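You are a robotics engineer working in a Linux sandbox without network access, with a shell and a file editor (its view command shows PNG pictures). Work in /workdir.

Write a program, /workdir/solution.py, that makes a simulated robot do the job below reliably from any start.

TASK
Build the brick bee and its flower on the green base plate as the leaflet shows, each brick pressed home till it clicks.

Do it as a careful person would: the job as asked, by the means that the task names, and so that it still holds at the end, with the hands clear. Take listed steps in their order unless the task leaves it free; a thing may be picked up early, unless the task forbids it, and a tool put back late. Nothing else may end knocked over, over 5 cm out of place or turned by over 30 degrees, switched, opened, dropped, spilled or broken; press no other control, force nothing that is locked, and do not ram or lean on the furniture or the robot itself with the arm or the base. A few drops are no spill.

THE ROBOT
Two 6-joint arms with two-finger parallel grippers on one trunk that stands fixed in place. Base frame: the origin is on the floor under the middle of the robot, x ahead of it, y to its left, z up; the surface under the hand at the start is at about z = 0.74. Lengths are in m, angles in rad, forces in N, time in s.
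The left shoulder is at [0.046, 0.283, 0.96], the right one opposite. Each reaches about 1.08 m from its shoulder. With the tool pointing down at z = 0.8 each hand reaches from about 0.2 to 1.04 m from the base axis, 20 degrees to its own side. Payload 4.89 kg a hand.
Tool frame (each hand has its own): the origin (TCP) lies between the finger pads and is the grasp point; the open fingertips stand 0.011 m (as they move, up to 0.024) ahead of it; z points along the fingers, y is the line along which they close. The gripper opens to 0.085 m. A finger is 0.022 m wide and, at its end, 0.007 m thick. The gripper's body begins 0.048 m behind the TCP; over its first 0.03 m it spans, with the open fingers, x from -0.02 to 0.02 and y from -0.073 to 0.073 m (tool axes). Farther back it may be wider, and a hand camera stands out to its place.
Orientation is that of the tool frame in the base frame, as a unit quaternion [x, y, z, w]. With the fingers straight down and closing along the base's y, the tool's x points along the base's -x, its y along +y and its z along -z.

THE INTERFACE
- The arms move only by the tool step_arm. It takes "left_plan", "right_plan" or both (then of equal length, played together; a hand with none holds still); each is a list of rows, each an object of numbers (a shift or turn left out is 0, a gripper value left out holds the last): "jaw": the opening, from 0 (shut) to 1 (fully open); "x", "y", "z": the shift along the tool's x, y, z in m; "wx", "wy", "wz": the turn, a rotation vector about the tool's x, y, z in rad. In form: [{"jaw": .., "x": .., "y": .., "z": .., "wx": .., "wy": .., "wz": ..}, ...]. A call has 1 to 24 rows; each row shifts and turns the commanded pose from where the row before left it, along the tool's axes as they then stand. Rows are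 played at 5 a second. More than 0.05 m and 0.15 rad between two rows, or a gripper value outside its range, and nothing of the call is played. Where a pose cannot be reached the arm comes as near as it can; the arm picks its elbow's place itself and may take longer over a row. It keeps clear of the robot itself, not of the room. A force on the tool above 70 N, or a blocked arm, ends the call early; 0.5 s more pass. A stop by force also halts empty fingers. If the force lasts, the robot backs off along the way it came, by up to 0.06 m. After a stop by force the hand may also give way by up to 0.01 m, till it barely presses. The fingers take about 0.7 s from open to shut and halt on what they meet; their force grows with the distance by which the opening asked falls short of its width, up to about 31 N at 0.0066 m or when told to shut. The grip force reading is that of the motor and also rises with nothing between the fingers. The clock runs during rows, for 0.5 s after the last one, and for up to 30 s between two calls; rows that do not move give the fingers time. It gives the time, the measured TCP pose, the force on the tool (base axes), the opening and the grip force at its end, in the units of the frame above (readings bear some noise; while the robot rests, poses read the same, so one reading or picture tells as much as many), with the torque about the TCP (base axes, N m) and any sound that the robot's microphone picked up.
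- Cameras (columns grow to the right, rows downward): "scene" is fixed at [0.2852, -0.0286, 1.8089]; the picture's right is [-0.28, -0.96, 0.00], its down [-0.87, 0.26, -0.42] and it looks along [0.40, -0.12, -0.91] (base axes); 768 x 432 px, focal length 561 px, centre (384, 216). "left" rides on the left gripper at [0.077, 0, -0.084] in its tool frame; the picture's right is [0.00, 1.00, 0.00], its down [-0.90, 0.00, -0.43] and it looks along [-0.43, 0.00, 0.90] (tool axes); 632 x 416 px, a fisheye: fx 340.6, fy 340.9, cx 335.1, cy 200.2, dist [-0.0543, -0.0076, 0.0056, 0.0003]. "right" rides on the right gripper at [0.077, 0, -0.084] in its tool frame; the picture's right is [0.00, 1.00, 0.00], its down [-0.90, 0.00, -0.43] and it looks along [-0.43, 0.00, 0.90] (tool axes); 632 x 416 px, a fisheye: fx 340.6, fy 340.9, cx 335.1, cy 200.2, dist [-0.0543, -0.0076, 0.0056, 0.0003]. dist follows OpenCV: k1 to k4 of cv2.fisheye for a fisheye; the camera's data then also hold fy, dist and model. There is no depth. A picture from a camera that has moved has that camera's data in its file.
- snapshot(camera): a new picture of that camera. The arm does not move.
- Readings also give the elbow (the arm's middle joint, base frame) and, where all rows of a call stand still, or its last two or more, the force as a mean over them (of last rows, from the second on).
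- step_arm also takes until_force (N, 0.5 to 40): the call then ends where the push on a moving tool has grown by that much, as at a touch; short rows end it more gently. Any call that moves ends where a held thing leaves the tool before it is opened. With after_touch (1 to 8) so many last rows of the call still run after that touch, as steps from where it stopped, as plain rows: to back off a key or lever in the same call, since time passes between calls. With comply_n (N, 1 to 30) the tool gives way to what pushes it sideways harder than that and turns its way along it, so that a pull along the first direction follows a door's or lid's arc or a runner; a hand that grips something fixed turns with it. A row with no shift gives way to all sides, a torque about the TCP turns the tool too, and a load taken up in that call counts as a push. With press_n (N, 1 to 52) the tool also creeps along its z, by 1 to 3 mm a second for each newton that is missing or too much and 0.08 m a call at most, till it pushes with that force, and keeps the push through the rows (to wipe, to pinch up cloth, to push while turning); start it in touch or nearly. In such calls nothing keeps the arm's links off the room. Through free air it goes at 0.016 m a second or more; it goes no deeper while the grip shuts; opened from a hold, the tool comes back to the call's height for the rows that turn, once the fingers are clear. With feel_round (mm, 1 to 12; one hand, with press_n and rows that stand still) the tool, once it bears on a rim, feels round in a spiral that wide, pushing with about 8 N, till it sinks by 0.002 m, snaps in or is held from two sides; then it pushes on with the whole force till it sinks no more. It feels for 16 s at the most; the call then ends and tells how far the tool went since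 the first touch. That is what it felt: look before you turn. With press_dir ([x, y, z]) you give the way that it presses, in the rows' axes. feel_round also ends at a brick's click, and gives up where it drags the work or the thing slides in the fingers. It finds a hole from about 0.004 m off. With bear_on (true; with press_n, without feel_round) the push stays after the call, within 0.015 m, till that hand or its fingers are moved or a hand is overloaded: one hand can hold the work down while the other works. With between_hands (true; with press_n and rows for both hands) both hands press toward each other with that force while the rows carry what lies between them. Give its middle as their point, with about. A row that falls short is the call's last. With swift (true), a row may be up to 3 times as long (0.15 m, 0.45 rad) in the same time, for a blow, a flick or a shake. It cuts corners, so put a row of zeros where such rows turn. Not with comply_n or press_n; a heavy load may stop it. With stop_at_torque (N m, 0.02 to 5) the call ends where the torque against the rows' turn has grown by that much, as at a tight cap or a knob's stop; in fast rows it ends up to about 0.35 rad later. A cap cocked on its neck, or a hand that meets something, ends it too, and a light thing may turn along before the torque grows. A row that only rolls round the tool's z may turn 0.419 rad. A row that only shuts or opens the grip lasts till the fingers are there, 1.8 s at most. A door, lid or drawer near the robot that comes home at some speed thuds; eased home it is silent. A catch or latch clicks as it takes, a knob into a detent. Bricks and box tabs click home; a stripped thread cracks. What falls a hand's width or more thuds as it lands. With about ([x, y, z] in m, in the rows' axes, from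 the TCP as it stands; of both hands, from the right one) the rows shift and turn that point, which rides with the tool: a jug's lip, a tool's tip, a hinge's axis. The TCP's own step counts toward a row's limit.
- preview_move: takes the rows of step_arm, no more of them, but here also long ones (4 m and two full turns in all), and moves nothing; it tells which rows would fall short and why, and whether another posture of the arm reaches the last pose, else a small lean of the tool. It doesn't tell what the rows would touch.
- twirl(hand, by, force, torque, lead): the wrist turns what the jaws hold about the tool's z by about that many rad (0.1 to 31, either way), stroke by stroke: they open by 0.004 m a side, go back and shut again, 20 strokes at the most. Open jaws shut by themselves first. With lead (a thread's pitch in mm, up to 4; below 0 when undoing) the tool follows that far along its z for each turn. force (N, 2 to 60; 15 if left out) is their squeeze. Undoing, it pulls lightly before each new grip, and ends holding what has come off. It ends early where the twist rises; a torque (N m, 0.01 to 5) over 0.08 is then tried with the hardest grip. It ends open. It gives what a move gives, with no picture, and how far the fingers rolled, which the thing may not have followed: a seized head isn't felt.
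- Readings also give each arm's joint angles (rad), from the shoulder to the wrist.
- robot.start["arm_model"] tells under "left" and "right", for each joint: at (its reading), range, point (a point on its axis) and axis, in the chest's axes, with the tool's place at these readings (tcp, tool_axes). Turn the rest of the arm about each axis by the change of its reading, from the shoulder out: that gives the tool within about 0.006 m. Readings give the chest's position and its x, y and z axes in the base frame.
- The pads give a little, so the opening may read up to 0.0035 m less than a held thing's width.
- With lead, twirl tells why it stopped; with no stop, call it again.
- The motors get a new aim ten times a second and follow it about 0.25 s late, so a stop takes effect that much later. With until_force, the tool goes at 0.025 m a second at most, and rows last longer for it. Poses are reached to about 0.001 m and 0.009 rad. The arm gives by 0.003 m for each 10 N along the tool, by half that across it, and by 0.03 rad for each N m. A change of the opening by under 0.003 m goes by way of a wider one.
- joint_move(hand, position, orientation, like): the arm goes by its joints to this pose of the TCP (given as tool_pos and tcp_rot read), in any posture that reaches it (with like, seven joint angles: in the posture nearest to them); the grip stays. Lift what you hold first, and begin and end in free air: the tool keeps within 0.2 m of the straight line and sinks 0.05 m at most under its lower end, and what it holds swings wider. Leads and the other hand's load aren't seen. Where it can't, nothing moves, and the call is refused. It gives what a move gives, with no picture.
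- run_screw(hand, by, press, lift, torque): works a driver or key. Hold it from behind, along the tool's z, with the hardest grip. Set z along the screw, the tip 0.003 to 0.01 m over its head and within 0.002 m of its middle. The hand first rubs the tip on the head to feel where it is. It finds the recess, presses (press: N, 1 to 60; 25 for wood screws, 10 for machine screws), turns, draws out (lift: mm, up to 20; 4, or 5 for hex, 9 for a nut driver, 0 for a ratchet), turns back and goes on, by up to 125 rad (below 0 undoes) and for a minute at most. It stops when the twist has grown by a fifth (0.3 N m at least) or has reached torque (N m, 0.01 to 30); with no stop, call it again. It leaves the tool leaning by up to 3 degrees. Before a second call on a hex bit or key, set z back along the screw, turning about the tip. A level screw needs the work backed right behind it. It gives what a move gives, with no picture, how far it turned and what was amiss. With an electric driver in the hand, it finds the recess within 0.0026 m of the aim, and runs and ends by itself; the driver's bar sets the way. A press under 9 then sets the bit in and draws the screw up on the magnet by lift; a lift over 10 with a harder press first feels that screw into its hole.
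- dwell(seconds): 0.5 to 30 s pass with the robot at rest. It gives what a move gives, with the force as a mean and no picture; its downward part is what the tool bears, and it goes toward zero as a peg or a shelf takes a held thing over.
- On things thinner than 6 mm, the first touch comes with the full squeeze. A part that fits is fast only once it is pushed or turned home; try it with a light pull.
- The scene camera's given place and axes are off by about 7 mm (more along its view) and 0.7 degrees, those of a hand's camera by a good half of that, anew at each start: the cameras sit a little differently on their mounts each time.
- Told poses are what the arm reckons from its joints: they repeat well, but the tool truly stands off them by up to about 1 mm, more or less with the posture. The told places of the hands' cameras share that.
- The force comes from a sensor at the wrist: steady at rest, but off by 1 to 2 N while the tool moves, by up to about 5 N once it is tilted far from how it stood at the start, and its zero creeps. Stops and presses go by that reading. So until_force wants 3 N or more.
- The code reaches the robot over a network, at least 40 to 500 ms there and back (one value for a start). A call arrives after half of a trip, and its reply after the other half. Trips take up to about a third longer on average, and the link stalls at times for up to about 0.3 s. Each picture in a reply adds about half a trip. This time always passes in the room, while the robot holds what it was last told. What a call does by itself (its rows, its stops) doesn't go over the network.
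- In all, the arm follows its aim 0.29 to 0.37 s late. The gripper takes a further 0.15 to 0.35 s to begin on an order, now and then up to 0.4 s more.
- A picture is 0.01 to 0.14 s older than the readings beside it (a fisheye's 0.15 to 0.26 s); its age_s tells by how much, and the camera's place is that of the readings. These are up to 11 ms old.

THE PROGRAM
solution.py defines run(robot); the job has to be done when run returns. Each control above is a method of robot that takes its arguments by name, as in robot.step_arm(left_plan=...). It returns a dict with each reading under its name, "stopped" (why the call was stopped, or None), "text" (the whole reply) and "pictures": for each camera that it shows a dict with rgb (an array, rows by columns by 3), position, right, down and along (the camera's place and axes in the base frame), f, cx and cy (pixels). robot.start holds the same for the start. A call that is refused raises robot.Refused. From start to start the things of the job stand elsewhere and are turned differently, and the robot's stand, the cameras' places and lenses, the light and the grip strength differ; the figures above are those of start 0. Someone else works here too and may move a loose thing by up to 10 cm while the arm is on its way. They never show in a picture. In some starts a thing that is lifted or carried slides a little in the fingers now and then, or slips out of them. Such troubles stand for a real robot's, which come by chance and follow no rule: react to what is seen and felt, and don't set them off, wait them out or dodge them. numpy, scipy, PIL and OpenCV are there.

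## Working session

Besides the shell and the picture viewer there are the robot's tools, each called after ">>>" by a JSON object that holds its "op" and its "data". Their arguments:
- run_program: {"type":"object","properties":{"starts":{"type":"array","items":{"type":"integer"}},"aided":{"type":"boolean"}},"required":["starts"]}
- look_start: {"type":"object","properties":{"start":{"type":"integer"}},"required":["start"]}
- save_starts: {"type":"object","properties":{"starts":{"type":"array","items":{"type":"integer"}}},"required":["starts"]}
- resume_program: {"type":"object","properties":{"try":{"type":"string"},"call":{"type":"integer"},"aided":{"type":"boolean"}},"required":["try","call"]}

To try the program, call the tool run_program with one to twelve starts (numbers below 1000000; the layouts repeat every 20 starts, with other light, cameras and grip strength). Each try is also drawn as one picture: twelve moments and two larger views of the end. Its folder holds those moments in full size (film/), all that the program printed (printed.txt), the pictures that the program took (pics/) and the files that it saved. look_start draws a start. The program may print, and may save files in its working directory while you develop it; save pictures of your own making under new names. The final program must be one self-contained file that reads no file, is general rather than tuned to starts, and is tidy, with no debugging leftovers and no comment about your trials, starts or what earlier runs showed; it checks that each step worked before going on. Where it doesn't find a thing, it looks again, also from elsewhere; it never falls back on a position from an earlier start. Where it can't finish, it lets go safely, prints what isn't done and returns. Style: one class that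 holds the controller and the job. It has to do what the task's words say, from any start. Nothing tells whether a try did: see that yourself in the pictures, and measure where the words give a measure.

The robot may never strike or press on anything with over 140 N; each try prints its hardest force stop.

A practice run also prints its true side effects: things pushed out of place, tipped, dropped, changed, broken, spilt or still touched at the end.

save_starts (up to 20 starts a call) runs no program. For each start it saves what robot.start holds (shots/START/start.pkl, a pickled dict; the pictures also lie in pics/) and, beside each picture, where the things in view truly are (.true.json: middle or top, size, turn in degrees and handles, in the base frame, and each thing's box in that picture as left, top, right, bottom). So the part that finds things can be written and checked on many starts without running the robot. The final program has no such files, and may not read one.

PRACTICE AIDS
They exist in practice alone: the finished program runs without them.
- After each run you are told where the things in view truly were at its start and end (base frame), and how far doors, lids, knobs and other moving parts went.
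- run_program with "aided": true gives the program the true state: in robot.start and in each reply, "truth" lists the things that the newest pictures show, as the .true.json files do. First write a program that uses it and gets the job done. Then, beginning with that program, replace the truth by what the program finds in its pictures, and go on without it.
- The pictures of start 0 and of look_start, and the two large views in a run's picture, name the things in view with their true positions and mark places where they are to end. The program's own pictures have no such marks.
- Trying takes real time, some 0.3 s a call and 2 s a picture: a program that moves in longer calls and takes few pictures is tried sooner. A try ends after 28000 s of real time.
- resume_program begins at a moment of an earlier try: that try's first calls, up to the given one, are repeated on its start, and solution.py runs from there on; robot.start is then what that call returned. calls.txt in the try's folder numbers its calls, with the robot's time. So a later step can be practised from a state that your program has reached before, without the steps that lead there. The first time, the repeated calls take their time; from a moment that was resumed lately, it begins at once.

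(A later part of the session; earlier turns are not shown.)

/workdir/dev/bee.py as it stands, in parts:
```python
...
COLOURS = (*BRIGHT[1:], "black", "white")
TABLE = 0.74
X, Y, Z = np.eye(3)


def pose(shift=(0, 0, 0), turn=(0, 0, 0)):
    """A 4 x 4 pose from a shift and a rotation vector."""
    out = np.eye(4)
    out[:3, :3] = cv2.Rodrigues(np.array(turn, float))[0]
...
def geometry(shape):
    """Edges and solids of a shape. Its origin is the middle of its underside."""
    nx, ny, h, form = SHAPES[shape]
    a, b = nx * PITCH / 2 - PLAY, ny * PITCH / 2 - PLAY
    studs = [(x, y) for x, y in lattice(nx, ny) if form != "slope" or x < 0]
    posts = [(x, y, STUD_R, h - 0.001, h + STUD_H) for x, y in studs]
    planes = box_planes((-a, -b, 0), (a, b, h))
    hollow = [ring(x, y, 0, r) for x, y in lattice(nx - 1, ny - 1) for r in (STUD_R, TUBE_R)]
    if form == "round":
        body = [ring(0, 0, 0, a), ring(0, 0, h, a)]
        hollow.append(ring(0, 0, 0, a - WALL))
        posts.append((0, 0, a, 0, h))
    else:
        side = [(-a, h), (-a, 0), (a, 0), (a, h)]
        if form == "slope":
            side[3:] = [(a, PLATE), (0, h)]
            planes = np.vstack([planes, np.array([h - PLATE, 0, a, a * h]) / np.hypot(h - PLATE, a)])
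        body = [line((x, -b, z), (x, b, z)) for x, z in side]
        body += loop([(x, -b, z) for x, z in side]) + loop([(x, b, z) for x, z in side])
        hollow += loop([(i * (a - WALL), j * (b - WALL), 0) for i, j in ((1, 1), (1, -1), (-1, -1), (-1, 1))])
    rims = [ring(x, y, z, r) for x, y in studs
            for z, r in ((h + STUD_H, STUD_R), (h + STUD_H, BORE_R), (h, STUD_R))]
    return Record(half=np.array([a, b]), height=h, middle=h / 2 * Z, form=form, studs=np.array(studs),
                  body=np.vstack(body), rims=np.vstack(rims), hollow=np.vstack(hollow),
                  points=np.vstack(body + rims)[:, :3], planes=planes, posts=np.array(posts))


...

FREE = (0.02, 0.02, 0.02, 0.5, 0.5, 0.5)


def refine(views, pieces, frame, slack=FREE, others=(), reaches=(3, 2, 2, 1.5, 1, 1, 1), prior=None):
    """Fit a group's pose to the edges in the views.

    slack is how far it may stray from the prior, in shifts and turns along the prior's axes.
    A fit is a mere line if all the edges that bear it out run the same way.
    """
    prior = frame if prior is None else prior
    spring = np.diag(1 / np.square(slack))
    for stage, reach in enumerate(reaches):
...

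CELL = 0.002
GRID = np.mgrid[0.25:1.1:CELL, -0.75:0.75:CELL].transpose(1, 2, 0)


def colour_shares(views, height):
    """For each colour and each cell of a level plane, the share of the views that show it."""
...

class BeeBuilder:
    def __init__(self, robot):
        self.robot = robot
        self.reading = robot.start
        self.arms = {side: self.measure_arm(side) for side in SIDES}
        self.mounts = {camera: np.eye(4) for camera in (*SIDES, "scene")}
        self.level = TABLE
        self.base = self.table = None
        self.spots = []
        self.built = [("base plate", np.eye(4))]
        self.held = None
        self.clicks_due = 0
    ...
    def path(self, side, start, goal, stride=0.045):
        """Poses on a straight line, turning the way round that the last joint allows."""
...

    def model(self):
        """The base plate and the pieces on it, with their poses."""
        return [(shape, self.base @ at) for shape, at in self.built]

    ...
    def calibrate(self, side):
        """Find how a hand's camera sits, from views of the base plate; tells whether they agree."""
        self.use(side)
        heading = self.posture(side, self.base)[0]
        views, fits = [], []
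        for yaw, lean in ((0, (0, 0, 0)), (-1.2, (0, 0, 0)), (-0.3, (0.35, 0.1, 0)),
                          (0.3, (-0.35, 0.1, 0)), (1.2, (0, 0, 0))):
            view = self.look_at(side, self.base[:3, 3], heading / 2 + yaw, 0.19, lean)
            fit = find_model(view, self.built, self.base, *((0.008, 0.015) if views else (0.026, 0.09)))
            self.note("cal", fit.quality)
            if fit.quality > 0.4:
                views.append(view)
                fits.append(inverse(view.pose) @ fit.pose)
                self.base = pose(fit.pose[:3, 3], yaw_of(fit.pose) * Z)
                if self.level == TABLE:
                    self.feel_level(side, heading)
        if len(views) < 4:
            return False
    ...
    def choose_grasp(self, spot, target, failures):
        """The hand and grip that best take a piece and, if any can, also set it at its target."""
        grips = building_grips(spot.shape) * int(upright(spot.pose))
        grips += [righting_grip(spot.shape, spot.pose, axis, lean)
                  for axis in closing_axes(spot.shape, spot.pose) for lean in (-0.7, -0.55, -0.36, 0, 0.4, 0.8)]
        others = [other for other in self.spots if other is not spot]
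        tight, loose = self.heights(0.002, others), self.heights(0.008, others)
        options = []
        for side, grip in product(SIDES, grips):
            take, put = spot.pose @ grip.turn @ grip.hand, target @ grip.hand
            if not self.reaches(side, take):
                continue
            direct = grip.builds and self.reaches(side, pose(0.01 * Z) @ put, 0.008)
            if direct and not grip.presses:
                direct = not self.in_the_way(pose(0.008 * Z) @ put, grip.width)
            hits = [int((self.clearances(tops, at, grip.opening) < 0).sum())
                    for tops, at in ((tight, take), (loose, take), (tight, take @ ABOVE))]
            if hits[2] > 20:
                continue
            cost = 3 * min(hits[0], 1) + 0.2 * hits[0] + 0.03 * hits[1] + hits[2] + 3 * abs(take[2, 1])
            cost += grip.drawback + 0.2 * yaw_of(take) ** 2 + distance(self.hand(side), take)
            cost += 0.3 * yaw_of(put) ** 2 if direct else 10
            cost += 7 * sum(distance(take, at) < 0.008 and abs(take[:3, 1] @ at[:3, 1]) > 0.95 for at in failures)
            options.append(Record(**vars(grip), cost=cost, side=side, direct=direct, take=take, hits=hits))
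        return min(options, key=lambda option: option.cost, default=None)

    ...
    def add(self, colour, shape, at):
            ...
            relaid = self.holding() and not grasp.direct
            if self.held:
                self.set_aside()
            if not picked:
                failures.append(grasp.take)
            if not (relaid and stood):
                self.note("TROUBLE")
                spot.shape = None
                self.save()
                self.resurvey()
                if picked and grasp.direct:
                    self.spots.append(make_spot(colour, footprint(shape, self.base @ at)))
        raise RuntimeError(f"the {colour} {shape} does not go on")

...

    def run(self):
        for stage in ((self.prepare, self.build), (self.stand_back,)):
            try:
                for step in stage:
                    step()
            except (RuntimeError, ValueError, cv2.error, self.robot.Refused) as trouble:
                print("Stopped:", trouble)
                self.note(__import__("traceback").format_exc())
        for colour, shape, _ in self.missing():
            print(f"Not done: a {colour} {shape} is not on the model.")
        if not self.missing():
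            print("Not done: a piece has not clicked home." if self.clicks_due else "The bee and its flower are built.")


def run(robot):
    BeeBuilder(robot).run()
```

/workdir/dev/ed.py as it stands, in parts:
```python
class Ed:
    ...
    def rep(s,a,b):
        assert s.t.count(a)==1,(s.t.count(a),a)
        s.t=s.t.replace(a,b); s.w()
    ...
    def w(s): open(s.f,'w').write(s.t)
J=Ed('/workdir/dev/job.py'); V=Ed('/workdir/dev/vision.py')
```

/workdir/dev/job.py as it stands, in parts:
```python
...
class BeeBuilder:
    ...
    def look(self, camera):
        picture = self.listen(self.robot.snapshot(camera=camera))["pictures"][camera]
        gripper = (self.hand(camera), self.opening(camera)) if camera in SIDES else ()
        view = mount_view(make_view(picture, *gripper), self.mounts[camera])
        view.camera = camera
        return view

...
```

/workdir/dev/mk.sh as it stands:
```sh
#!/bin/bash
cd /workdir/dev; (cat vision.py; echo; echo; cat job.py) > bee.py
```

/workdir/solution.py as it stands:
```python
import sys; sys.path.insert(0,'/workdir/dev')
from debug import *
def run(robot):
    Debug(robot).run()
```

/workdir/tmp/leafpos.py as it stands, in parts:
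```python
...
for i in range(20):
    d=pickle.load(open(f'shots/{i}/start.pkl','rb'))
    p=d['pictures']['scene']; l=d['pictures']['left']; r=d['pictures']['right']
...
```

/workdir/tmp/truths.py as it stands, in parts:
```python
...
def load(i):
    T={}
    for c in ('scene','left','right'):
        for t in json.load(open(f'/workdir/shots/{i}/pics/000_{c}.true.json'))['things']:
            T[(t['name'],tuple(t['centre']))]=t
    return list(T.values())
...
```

View /workdir/tmp/leaf_1.png

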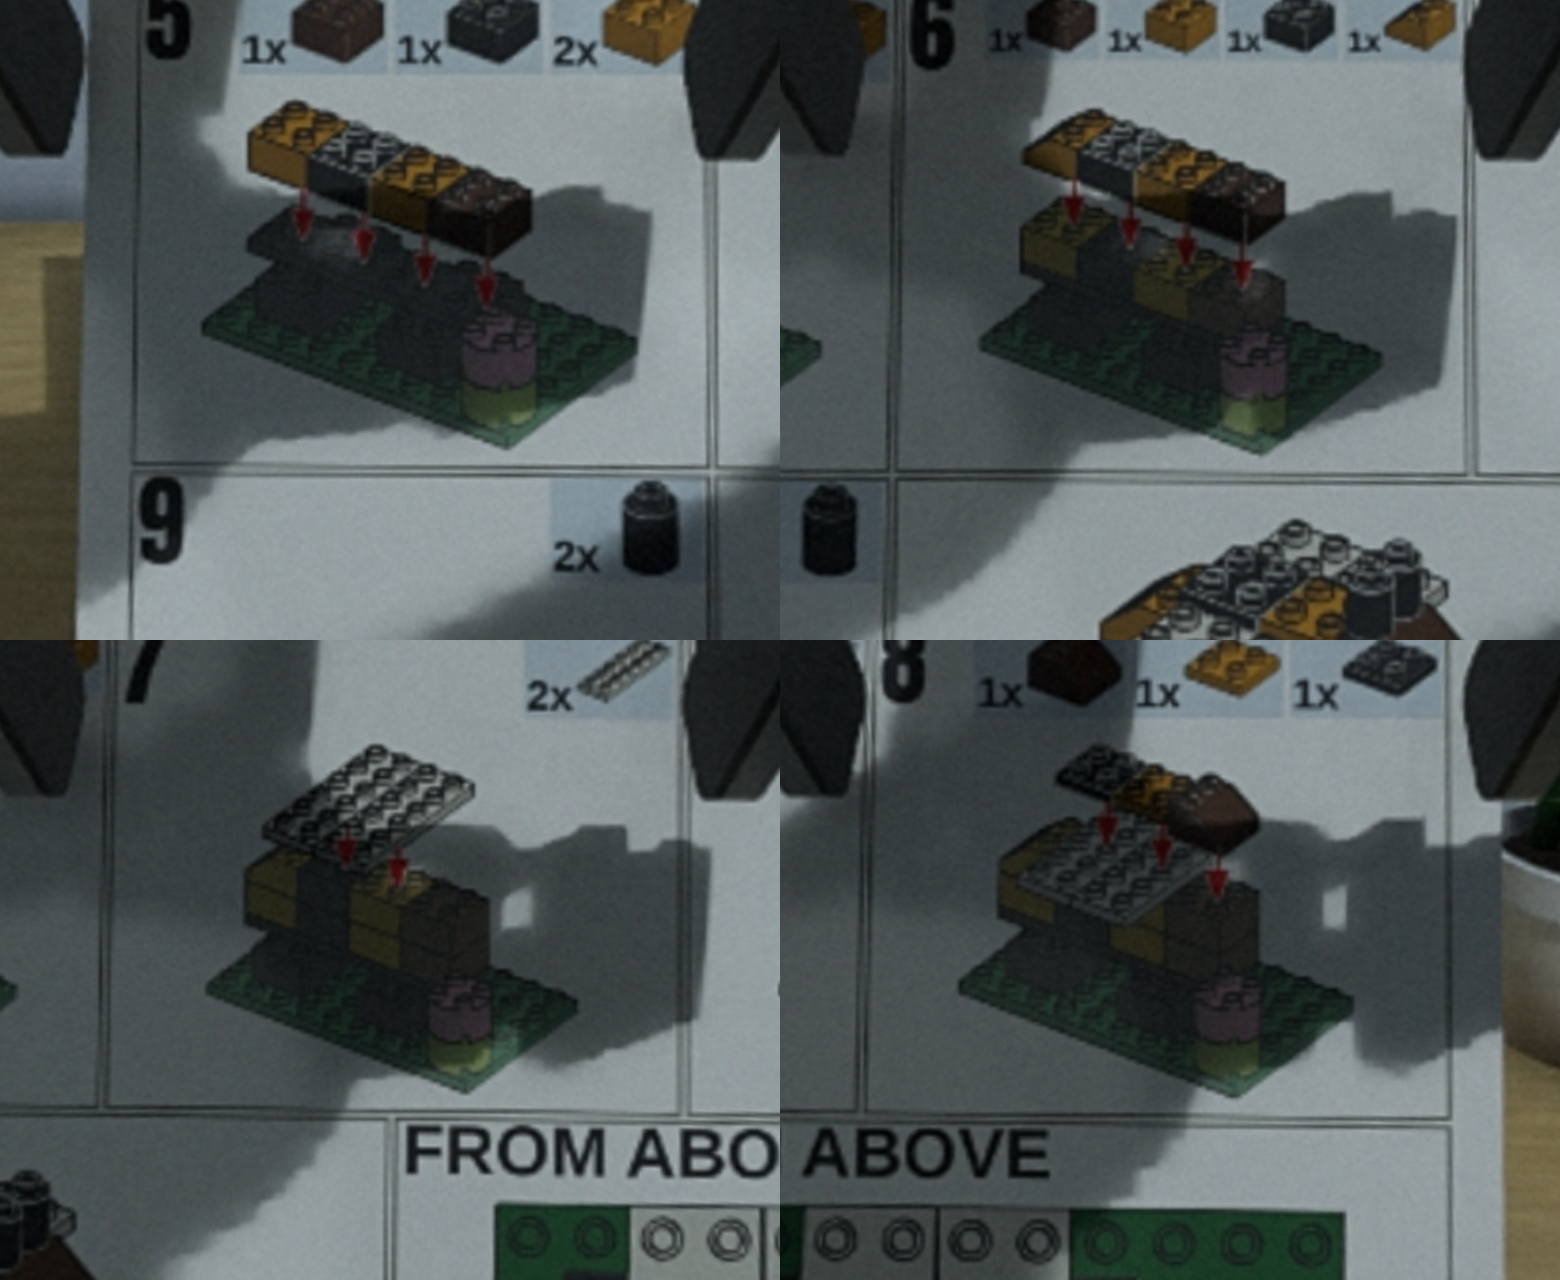

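```bash
cd /workdir; cat > tmp/leafall.py <<'E'
import cv2, numpy as np, pickle
def img(i): return cv2.resize(np.asarray(pickle.load(open(f'shots/{i}/start.pkl','rb'))['pictures']['scene']['rgb'])[...,::-1].astype(np.uint8),None,fx=3,fy=3,interpolation=cv2.INTER_CUBIC)
ref=img(0)
src=np.float32([[201,29],[407,-28],[429,99],[246,161]])*3
W,H=420,300
H0=cv2.getPerspectiveTransform(src,np.float32([[0,0],[W,0],[W,H],[0,H]]))
mask=cv2.fillConvexPoly(np.zeros(ref.shape[:2],np.uint8),src.astype(np.int32),255)
s=cv2.SIFT_create(contrastThreshold=0.02); k0,d0=s.detectAndCompute(ref,mask)
tiles=[]
for i in range(20):
    im=img(i); k,d=s.detectAndCompute(im,None)
    m=[a for a,b in cv2.BFMatcher().knnMatch(d0,d,k=2) if a.distance<0.85*b.distance]
    Hh,inl=cv2.findHomography(np.float32([k[a.trainIdx].pt for a in m]),np.float32([k0[a.queryIdx].pt for a in m]),cv2.RANSAC,3)
    t=cv2.warpPerspective(im,H0@Hh,(W,H)); t=np.clip(t*(225/np.percentile(t,90)),0,255).astype(np.uint8)
    cv2.putText(t,str(i),(250,25),0,0.9,(0,0,255),2); tiles.append(t); print(i,inl.sum(),end='; ')
cv2.imwrite('tmp/leafall.png',np.vstack([np.hstack(tiles[r*4:r*4+4]) for r in range(5)]))
E
python3 tmp/leafall.py
```

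```text
0 1973; 1 632; 2 173; 3 188; 4 242; 5 191; 6 390; 7 340; 8 331; 9 285; 10 466; 11 254; 12 546; 13 272; 14 308; 15 362; 16 246; 17 167; 18 570; 19 156; 
```

View /workdir/tmp/leafall.png

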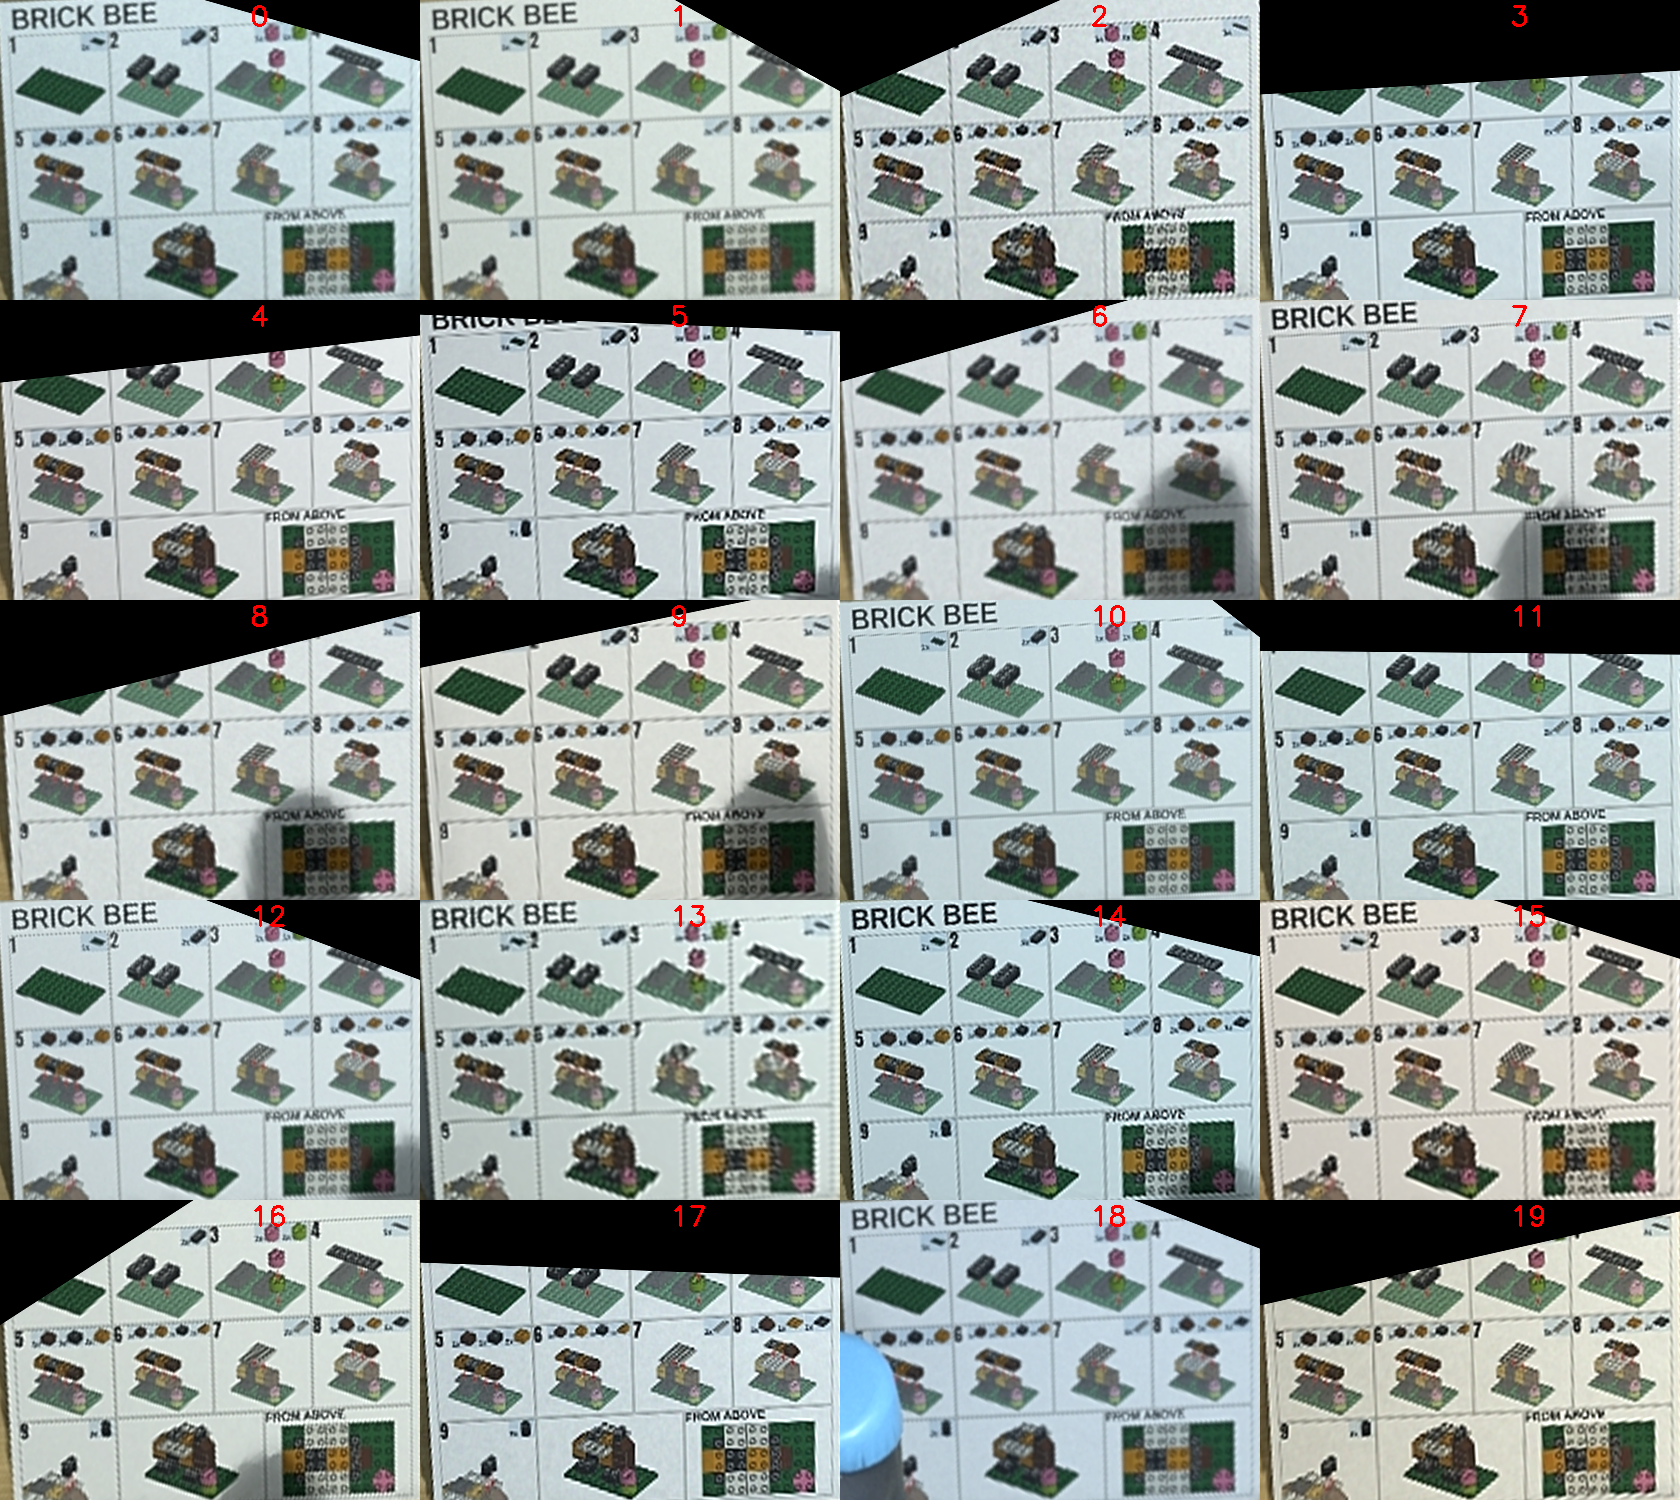

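```bash
cd /workdir/dev; cp job.py job_v5.py; cp vision.py vision_v4.py
# how many thumb rounds were needed
python3 - <<'E'
import glob,collections,re
c=collections.Counter()
for f in sorted(glob.glob('/workdir/runs/02[345]_*/log.txt')+glob.glob('/workdir/runs/02[345]_*/*/log.txt')):
    step=None;n=0;last=None
    for l in open(f):
        if l.startswith('====='): step=' '.join(l.split()[-2:])
        if l.startswith('FELT') or l.startswith('====='):
            if n: c[(pstep,n,'WARN' in last)]+=1
            n=0
        if l.startswith('THUMB'): n+=1;last=l;pstep=step
for k in sorted(c): print(k,c[k])
E
grep -h "^load" /workdir/runs/02[345]_*/log.txt | tr '\n' ' '; cat ed.py
```

```text
('2x2 brick', 1, False) 9
('2x2 brick', 2, False) 1
('2x2 plate', 1, False) 3
('2x2 plate', 2, False) 5
('2x2 plate', 3, False) 5
('2x4 brick', 1, False) 1
('2x4 brick', 2, False) 1
('2x6 plate', 1, False) 6
('2x6 plate', 2, False) 2
('2x8 plate', 1, False) 7
('round brick', 1, False) 1
('sloped brick', 1, False) 4
('sloped brick', 3, False) 1
load 0.4 load 0.6 load 1 load 1.9 class Ed:
    def __init__(s,f): s.f=f; s.t=open(f).read()
    def rep(s,a,b):
        assert s.t.count(a)==1,(s.t.count(a),a)
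        s.t=s.t.replace(a,b); s.w()
    def between(s,a,b,new):
        assert s.t.count(a)==1,(s.t.count(a),a)
        i=s.t.index(a); k=s.t.index(b,i); s.t=s.t[:i]+new+s.t[k:]; s.w()
    def w(s): open(s.f,'w').write(s.t)
J=Ed('/workdir/dev/job.py'); V=Ed('/workdir/dev/vision.py')
```

```bash
cd /workdir/runs; for f in $(grep -l "^load" 02[345]_*/log.txt); do echo == $f; grep -B9 -A2 "^load" $f | cut -c1-170; done; ls 025_start114 | grep -v "snap\|state"; ls -d 02[345]_*/log.txt | wc -l
```

```text
== 023_start105/log.txt
   #101 t196.6 r n9 [0.6419, -0.0566, 0.8166] F [0.7, -0.7, -0.3] o 0.0385   
   #102 snap 43
pick right True [11, 43, 0] tilt 0 0 q 0.518 moved <-0.35 -0.19 -0.24 | -0.0 0.1 -0.0>
   #103 t199.8 r n0 [0.6419, -0.0566, 0.8166] F [1.0, -0.7, -0.2] o 0.0385 {'seconds': 2}  
   #104 t202.4 r n9 [0.6412, -0.0558, 0.7929] F [0.2, -0.4, -0.3] o 0.0385 {'until_force': 6}  
   #105 t203.8 r n3 [0.6414, -0.056, 0.7907] F [0.5, -0.5, -0.3] o 0.0385   
   #106 t205.3 r n1 [0.6414, -0.0559, 0.7908] F [0.5, -0.4, -0.1] o 0.0317   
   #107 t207.1 r n5 [0.6412, -0.056, 0.7988] F [0.4, -0.4, -0.8] o 0.0317   
   #108 t209.8 r n0 [0.6412, -0.056, 0.7987] F [0.7, -0.6, -0.6] o 0.0317 {'seconds': 2}  
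load 0.4
   #109 t212.6 r n0 [0.6412, -0.0561, 0.7987] F [0.3, -0.8, -0.8] o 0.0317 {'seconds': 2}  
WARN sticks
--
   #149 t293.8 r n17 [0.6411, -0.0559, 0.8055] F [0.3, -0.5, -0.4] o 0.0713   
   #150 snap 60
pick right False [0, 0, 0] tilt 0.01254 1 q 0.4639 moved <0.22 -0.11 -0.41 | 0.2 -0.1 0.4>
   #151 t296.9 r n0 [0.6411, -0.056, 0.8055] F [0.4, -0.6, -0.4] o 0.0713 {'seconds': 2}  
   #152 t299.6 r n9 [0.6413, -0.0571, 0.7814] F [0.3, -0.2, -0.3] o 0.0713 {'until_force': 6}  
   #153 t301.0 r n3 [0.641, -0.056, 0.7792] F [0.7, -0.3, -0.2] o 0.0713   
   #154 t303.1 r n1 [0.6411, -0.056, 0.7795] F [0.7, -0.4, -0.2] o 0.0636   
   #155 t304.9 r n5 [0.6408, -0.0559, 0.7879] F [0.6, -0.6, -0.8] o 0.0636   
   #156 t307.6 r n0 [0.6407, -0.0559, 0.7879] F [0.5, -0.8, -1.0] o 0.0636 {'seconds': 2}  
load 0.6
   #157 t310.3 r n0 [0.6407, -0.0559, 0.7879] F [0.3, -0.7, -0.8] o 0.0636 {'seconds': 2}  
   #158 t312.0 r n4 [0.6416, -0.0567, 0.8151] F [0.4, -0.8, -1.1] o 0.0636   
== 023_start113/log.txt
   #321 snap 107
pick left True [17, 72, 0] tilt 0 2.5 q 0.7399 moved <-3.62 0.14 -0.09 | -0.1 0.2 -0.5>
   #322 t590.4 r n0 [0.4217, -0.6014, 1.0202] F [0.1, 0.3, 0.0] o 0.0851 {'seconds': 2}  
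   #323 t593.1 l n9 [0.7759, 0.0497, 0.8227] F [0.1, 0.1, 0.1] o 0.0384 {'until_force': 6}  
   #324 t594.5 l n3 [0.7766, 0.0515, 0.8199] F [0.3, -0.1, 0.3] o 0.0384   
   #325 t596.0 l n3 [0.777, 0.0505, 0.82] F [0.1, -0.1, 0.7] o 0.0384   
   #326 t597.4 l n1 [0.7769, 0.0504, 0.8201] F [-0.3, -0.2, 0.9] o 0.0315   
   #327 t599.3 l n5 [0.7769, 0.0504, 0.8281] F [0.4, -0.2, -1.0] o 0.0315   
   #328 t602.0 r n0 [0.4217, -0.6015, 1.0202] F [0.2, 0.2, 0.2] o 0.0851 {'seconds': 2}  
load 1
   #329 t604.6 r n0 [0.4217, -0.6015, 1.0202] F [0.0, 0.1, 0.2] o 0.0851 {'seconds': 2}  
WARN sticks
--
   #450 t820.4 l n19 [0.7758, 0.0544, 0.8372] F [0.3, 0.0, 0.9] o 0.0391   
   #451 snap 158
pick left False [25, 116, 0] tilt 0.07393 1 q 0.6397 moved <-3.43 -0.92 -0.20 | 0.1 0.2 -0.5>
   #452 t823.3 r n0 [0.4196, -0.5997, 1.0208] F [0.2, 0.0, 0.5] o 0.0851 {'seconds': 2}  
   #453 t826.0 l n9 [0.7761, 0.0518, 0.8126] F [0.5, 0.1, 0.7] o 0.0391 {'until_force': 6}  
   #454 t827.5 l n3 [0.7768, 0.0509, 0.8108] F [0.5, 0.2, 0.9] o 0.0391   
   #455 t828.9 l n1 [0.776, 0.0506, 0.8109] F [0.4, 0.3, 1.5] o 0.0315   
   #456 t830.8 l n5 [0.7767, 0.0505, 0.8188] F [0.4, 0.0, -1.1] o 0.0315   
   #457 t833.4 r n0 [0.4197, -0.5997, 1.0208] F [0.2, -0.1, 0.4] o 0.0851 {'seconds': 2}  
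load 1.9
   #458 t836.0 r n0 [0.4197, -0.5997, 1.0208] F [0.3, -0.4, 0.3] o 0.0851 {'seconds': 2}  
WARN sticks
calls.txt
film
film.png
log.txt
pics
printed.txt
solution.py
19
```

```bash
cd /workdir/dev; python3 - <<'E'
from ed import *
V.t='''"""Builds the brick bee and its flower on the green base plate.

The hands' cameras survey the table for patches of brick colour. Each piece is then recognised by
fitting its edges in close pictures, taken, measured in the fingers against the model, and pressed
onto its studs until it clicks. A piece that slips or is not where it was is looked for again.
"""
'''+V.t; V.w()
V.rep('''CELL = 0.002
GRID = np.mgrid[0.25:1.1:CELL, -0.75:0.75:CELL].transpose(1, 2, 0)


''','')
V.rep('''TABLE = 0.74
''','''TABLE = 0.74
# The cells in which the table is mapped.
CELL = 0.002
GRID = np.mgrid[0.25:1.1:CELL, -0.75:0.75:CELL].transpose(1, 2, 0)
# The slack of a fit that may shift and turn every way.
FREE = (0.02, 0.02, 0.02, 0.5, 0.5, 0.5)
''')
V.rep('''FREE = (0.02, 0.02, 0.02, 0.5, 0.5, 0.5)


def refine''','def refine')
J.rep('''class BeeBuilder:
''','''class BeeBuilder:
    """Controls both arms and their cameras, and builds the model."""

''')
J.rep('''    def model(self):
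''','''    # Moving among the things on the table

    def model(self):
''')
J.rep("except (RuntimeError, ValueError, cv2.error, self.robot.Refused) as trouble:","except Exception as trouble:")
J.rep('''    def run(self):
''','''    def run(self):
        """Build as far as possible, stand back whatever happens, and tell what is left undone."""
''')
E
./mk.sh
cat > mkfinal.py <<'E'
import ast,re,collections
t=open('/workdir/dev/bee.py').read()
t=''.join(l for l in t.splitlines(True) if not re.match(r'\s*self\.(note|save)\(',l)).replace(', hits=hits)',')')
assert 'self.note' not in t and 'self.save' not in t
tree=ast.parse(t); compile(t,'solution.py','exec')
open('/workdir/solution.py','w').write(t)
loads=collections.Counter(n.id for n in ast.walk(tree) if isinstance(n,ast.Name) and isinstance(n.ctx,ast.Load))
attrs=collections.Counter(n.attr for n in ast.walk(tree) if isinstance(n,ast.Attribute) and isinstance(n.ctx,ast.Load))
for n in ast.walk(tree):
    if isinstance(n,ast.FunctionDef):
        if not loads[n.name] and not attrs[n.name]: print('unused def',n.name)
        l={m.id for m in ast.walk(n) if isinstance(m,ast.Name) and isinstance(m.ctx,ast.Load)}
        s={m.id for m in ast.walk(n) if isinstance(m,ast.Name) and isinstance(m.ctx,ast.Store)}|{a.arg for a in n.args.args+n.args.kwonlyargs}
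        if s-l-{'_','self'}: print('unused in',n.name,s-l-{'_','self'})
    if isinstance(n,ast.Name) and isinstance(n.ctx,ast.Store) and not loads[n.id] and n.id!='_': print('unused name',n.id)
    if isinstance(n,ast.Call) and getattr(n.func,'id','')=='Record':
        for k in n.keywords:
            if k.arg and not attrs[k.arg]: print('unused field',k.arg)
print(len(t.splitlines()),'lines; longest',max(map(len,t.splitlines())))
E
python3 mkfinal.py; grep -n "open(\|print(\|import \|#" /workdir/solution.py; cd /tmp && python3 -c "
import sys; sys.path.insert(0,'/workdir'); sys.dont_write_bytecode=True
import solution; print(len(solution.PLAN))"
```

```text
unused def __init__
unused field studs
1460 lines; longest 120
7:from functools import lru_cache
8:from itertools import product
9:from types import SimpleNamespace as Record
11:import cv2
12:import numpy as np
13:from scipy.optimize import least_squares
14:from scipy.spatial.transform import Rotation
20:# name: studs along x, studs along y, height, form. A slope falls toward its +x.
35:# The cells in which the table is mapped.
38:# The slack of a fit that may shift and turn every way.
556:# The leaflet, in its order: colour, shape, place in studs from the base plate's middle,
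557:# height of the underside above the base plate's top, and turn in degrees.
558:# The fingers close along each piece's own y.
584:# The pushes in N on a piece, by its length in studs: in the grip, and then with the fingertips.
586:# The radii of the circles in which a piece that does not sink feels round for its studs.
590:# A hand's frame is its tool frame turned so that z points up and x away from the camera.
594:# A piece that is felt less than this above its place has sunk onto the studs.
596:# If a lifted piece pulls harder than this, in N, the model hangs on it.
619:def footprint(shape, frame):
714:    # Arms
843:    # Moving among the things on the table
873:        for patch, top in things + [(footprint(*piece), top_of(*piece)) for piece in self.model()]:
907:    # Looking
1032:                print("The model is not where it was looked for.")
1084:        patch = footprint(spot.shape, frame)
1114:    # Picking
1241:    # Building
1381:            crowding = crowded[footprint("base plate", base)].mean()
1424:                    self.spots.append(make_spot(colour, footprint(shape, self.base @ at)))
1452:                print("Stopped:", trouble)
1454:            print(f"Not done: a {colour} {shape} is not on the model.")
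1456:            print("Not done: a piece has not clicked home." if self.clicks_due else "The bee and its flower are built.")
20
```

```bash
cd /workdir/dev; python3 - <<'E'
from ed import *
V.rep(", form=form, studs=np.array(studs),",", form=form,")
E
./mk.sh; python3 mkfinal.py; cp /workdir/solution.py final_v1.py
```

```text
unused def __init__
1460 lines; longest 120
```

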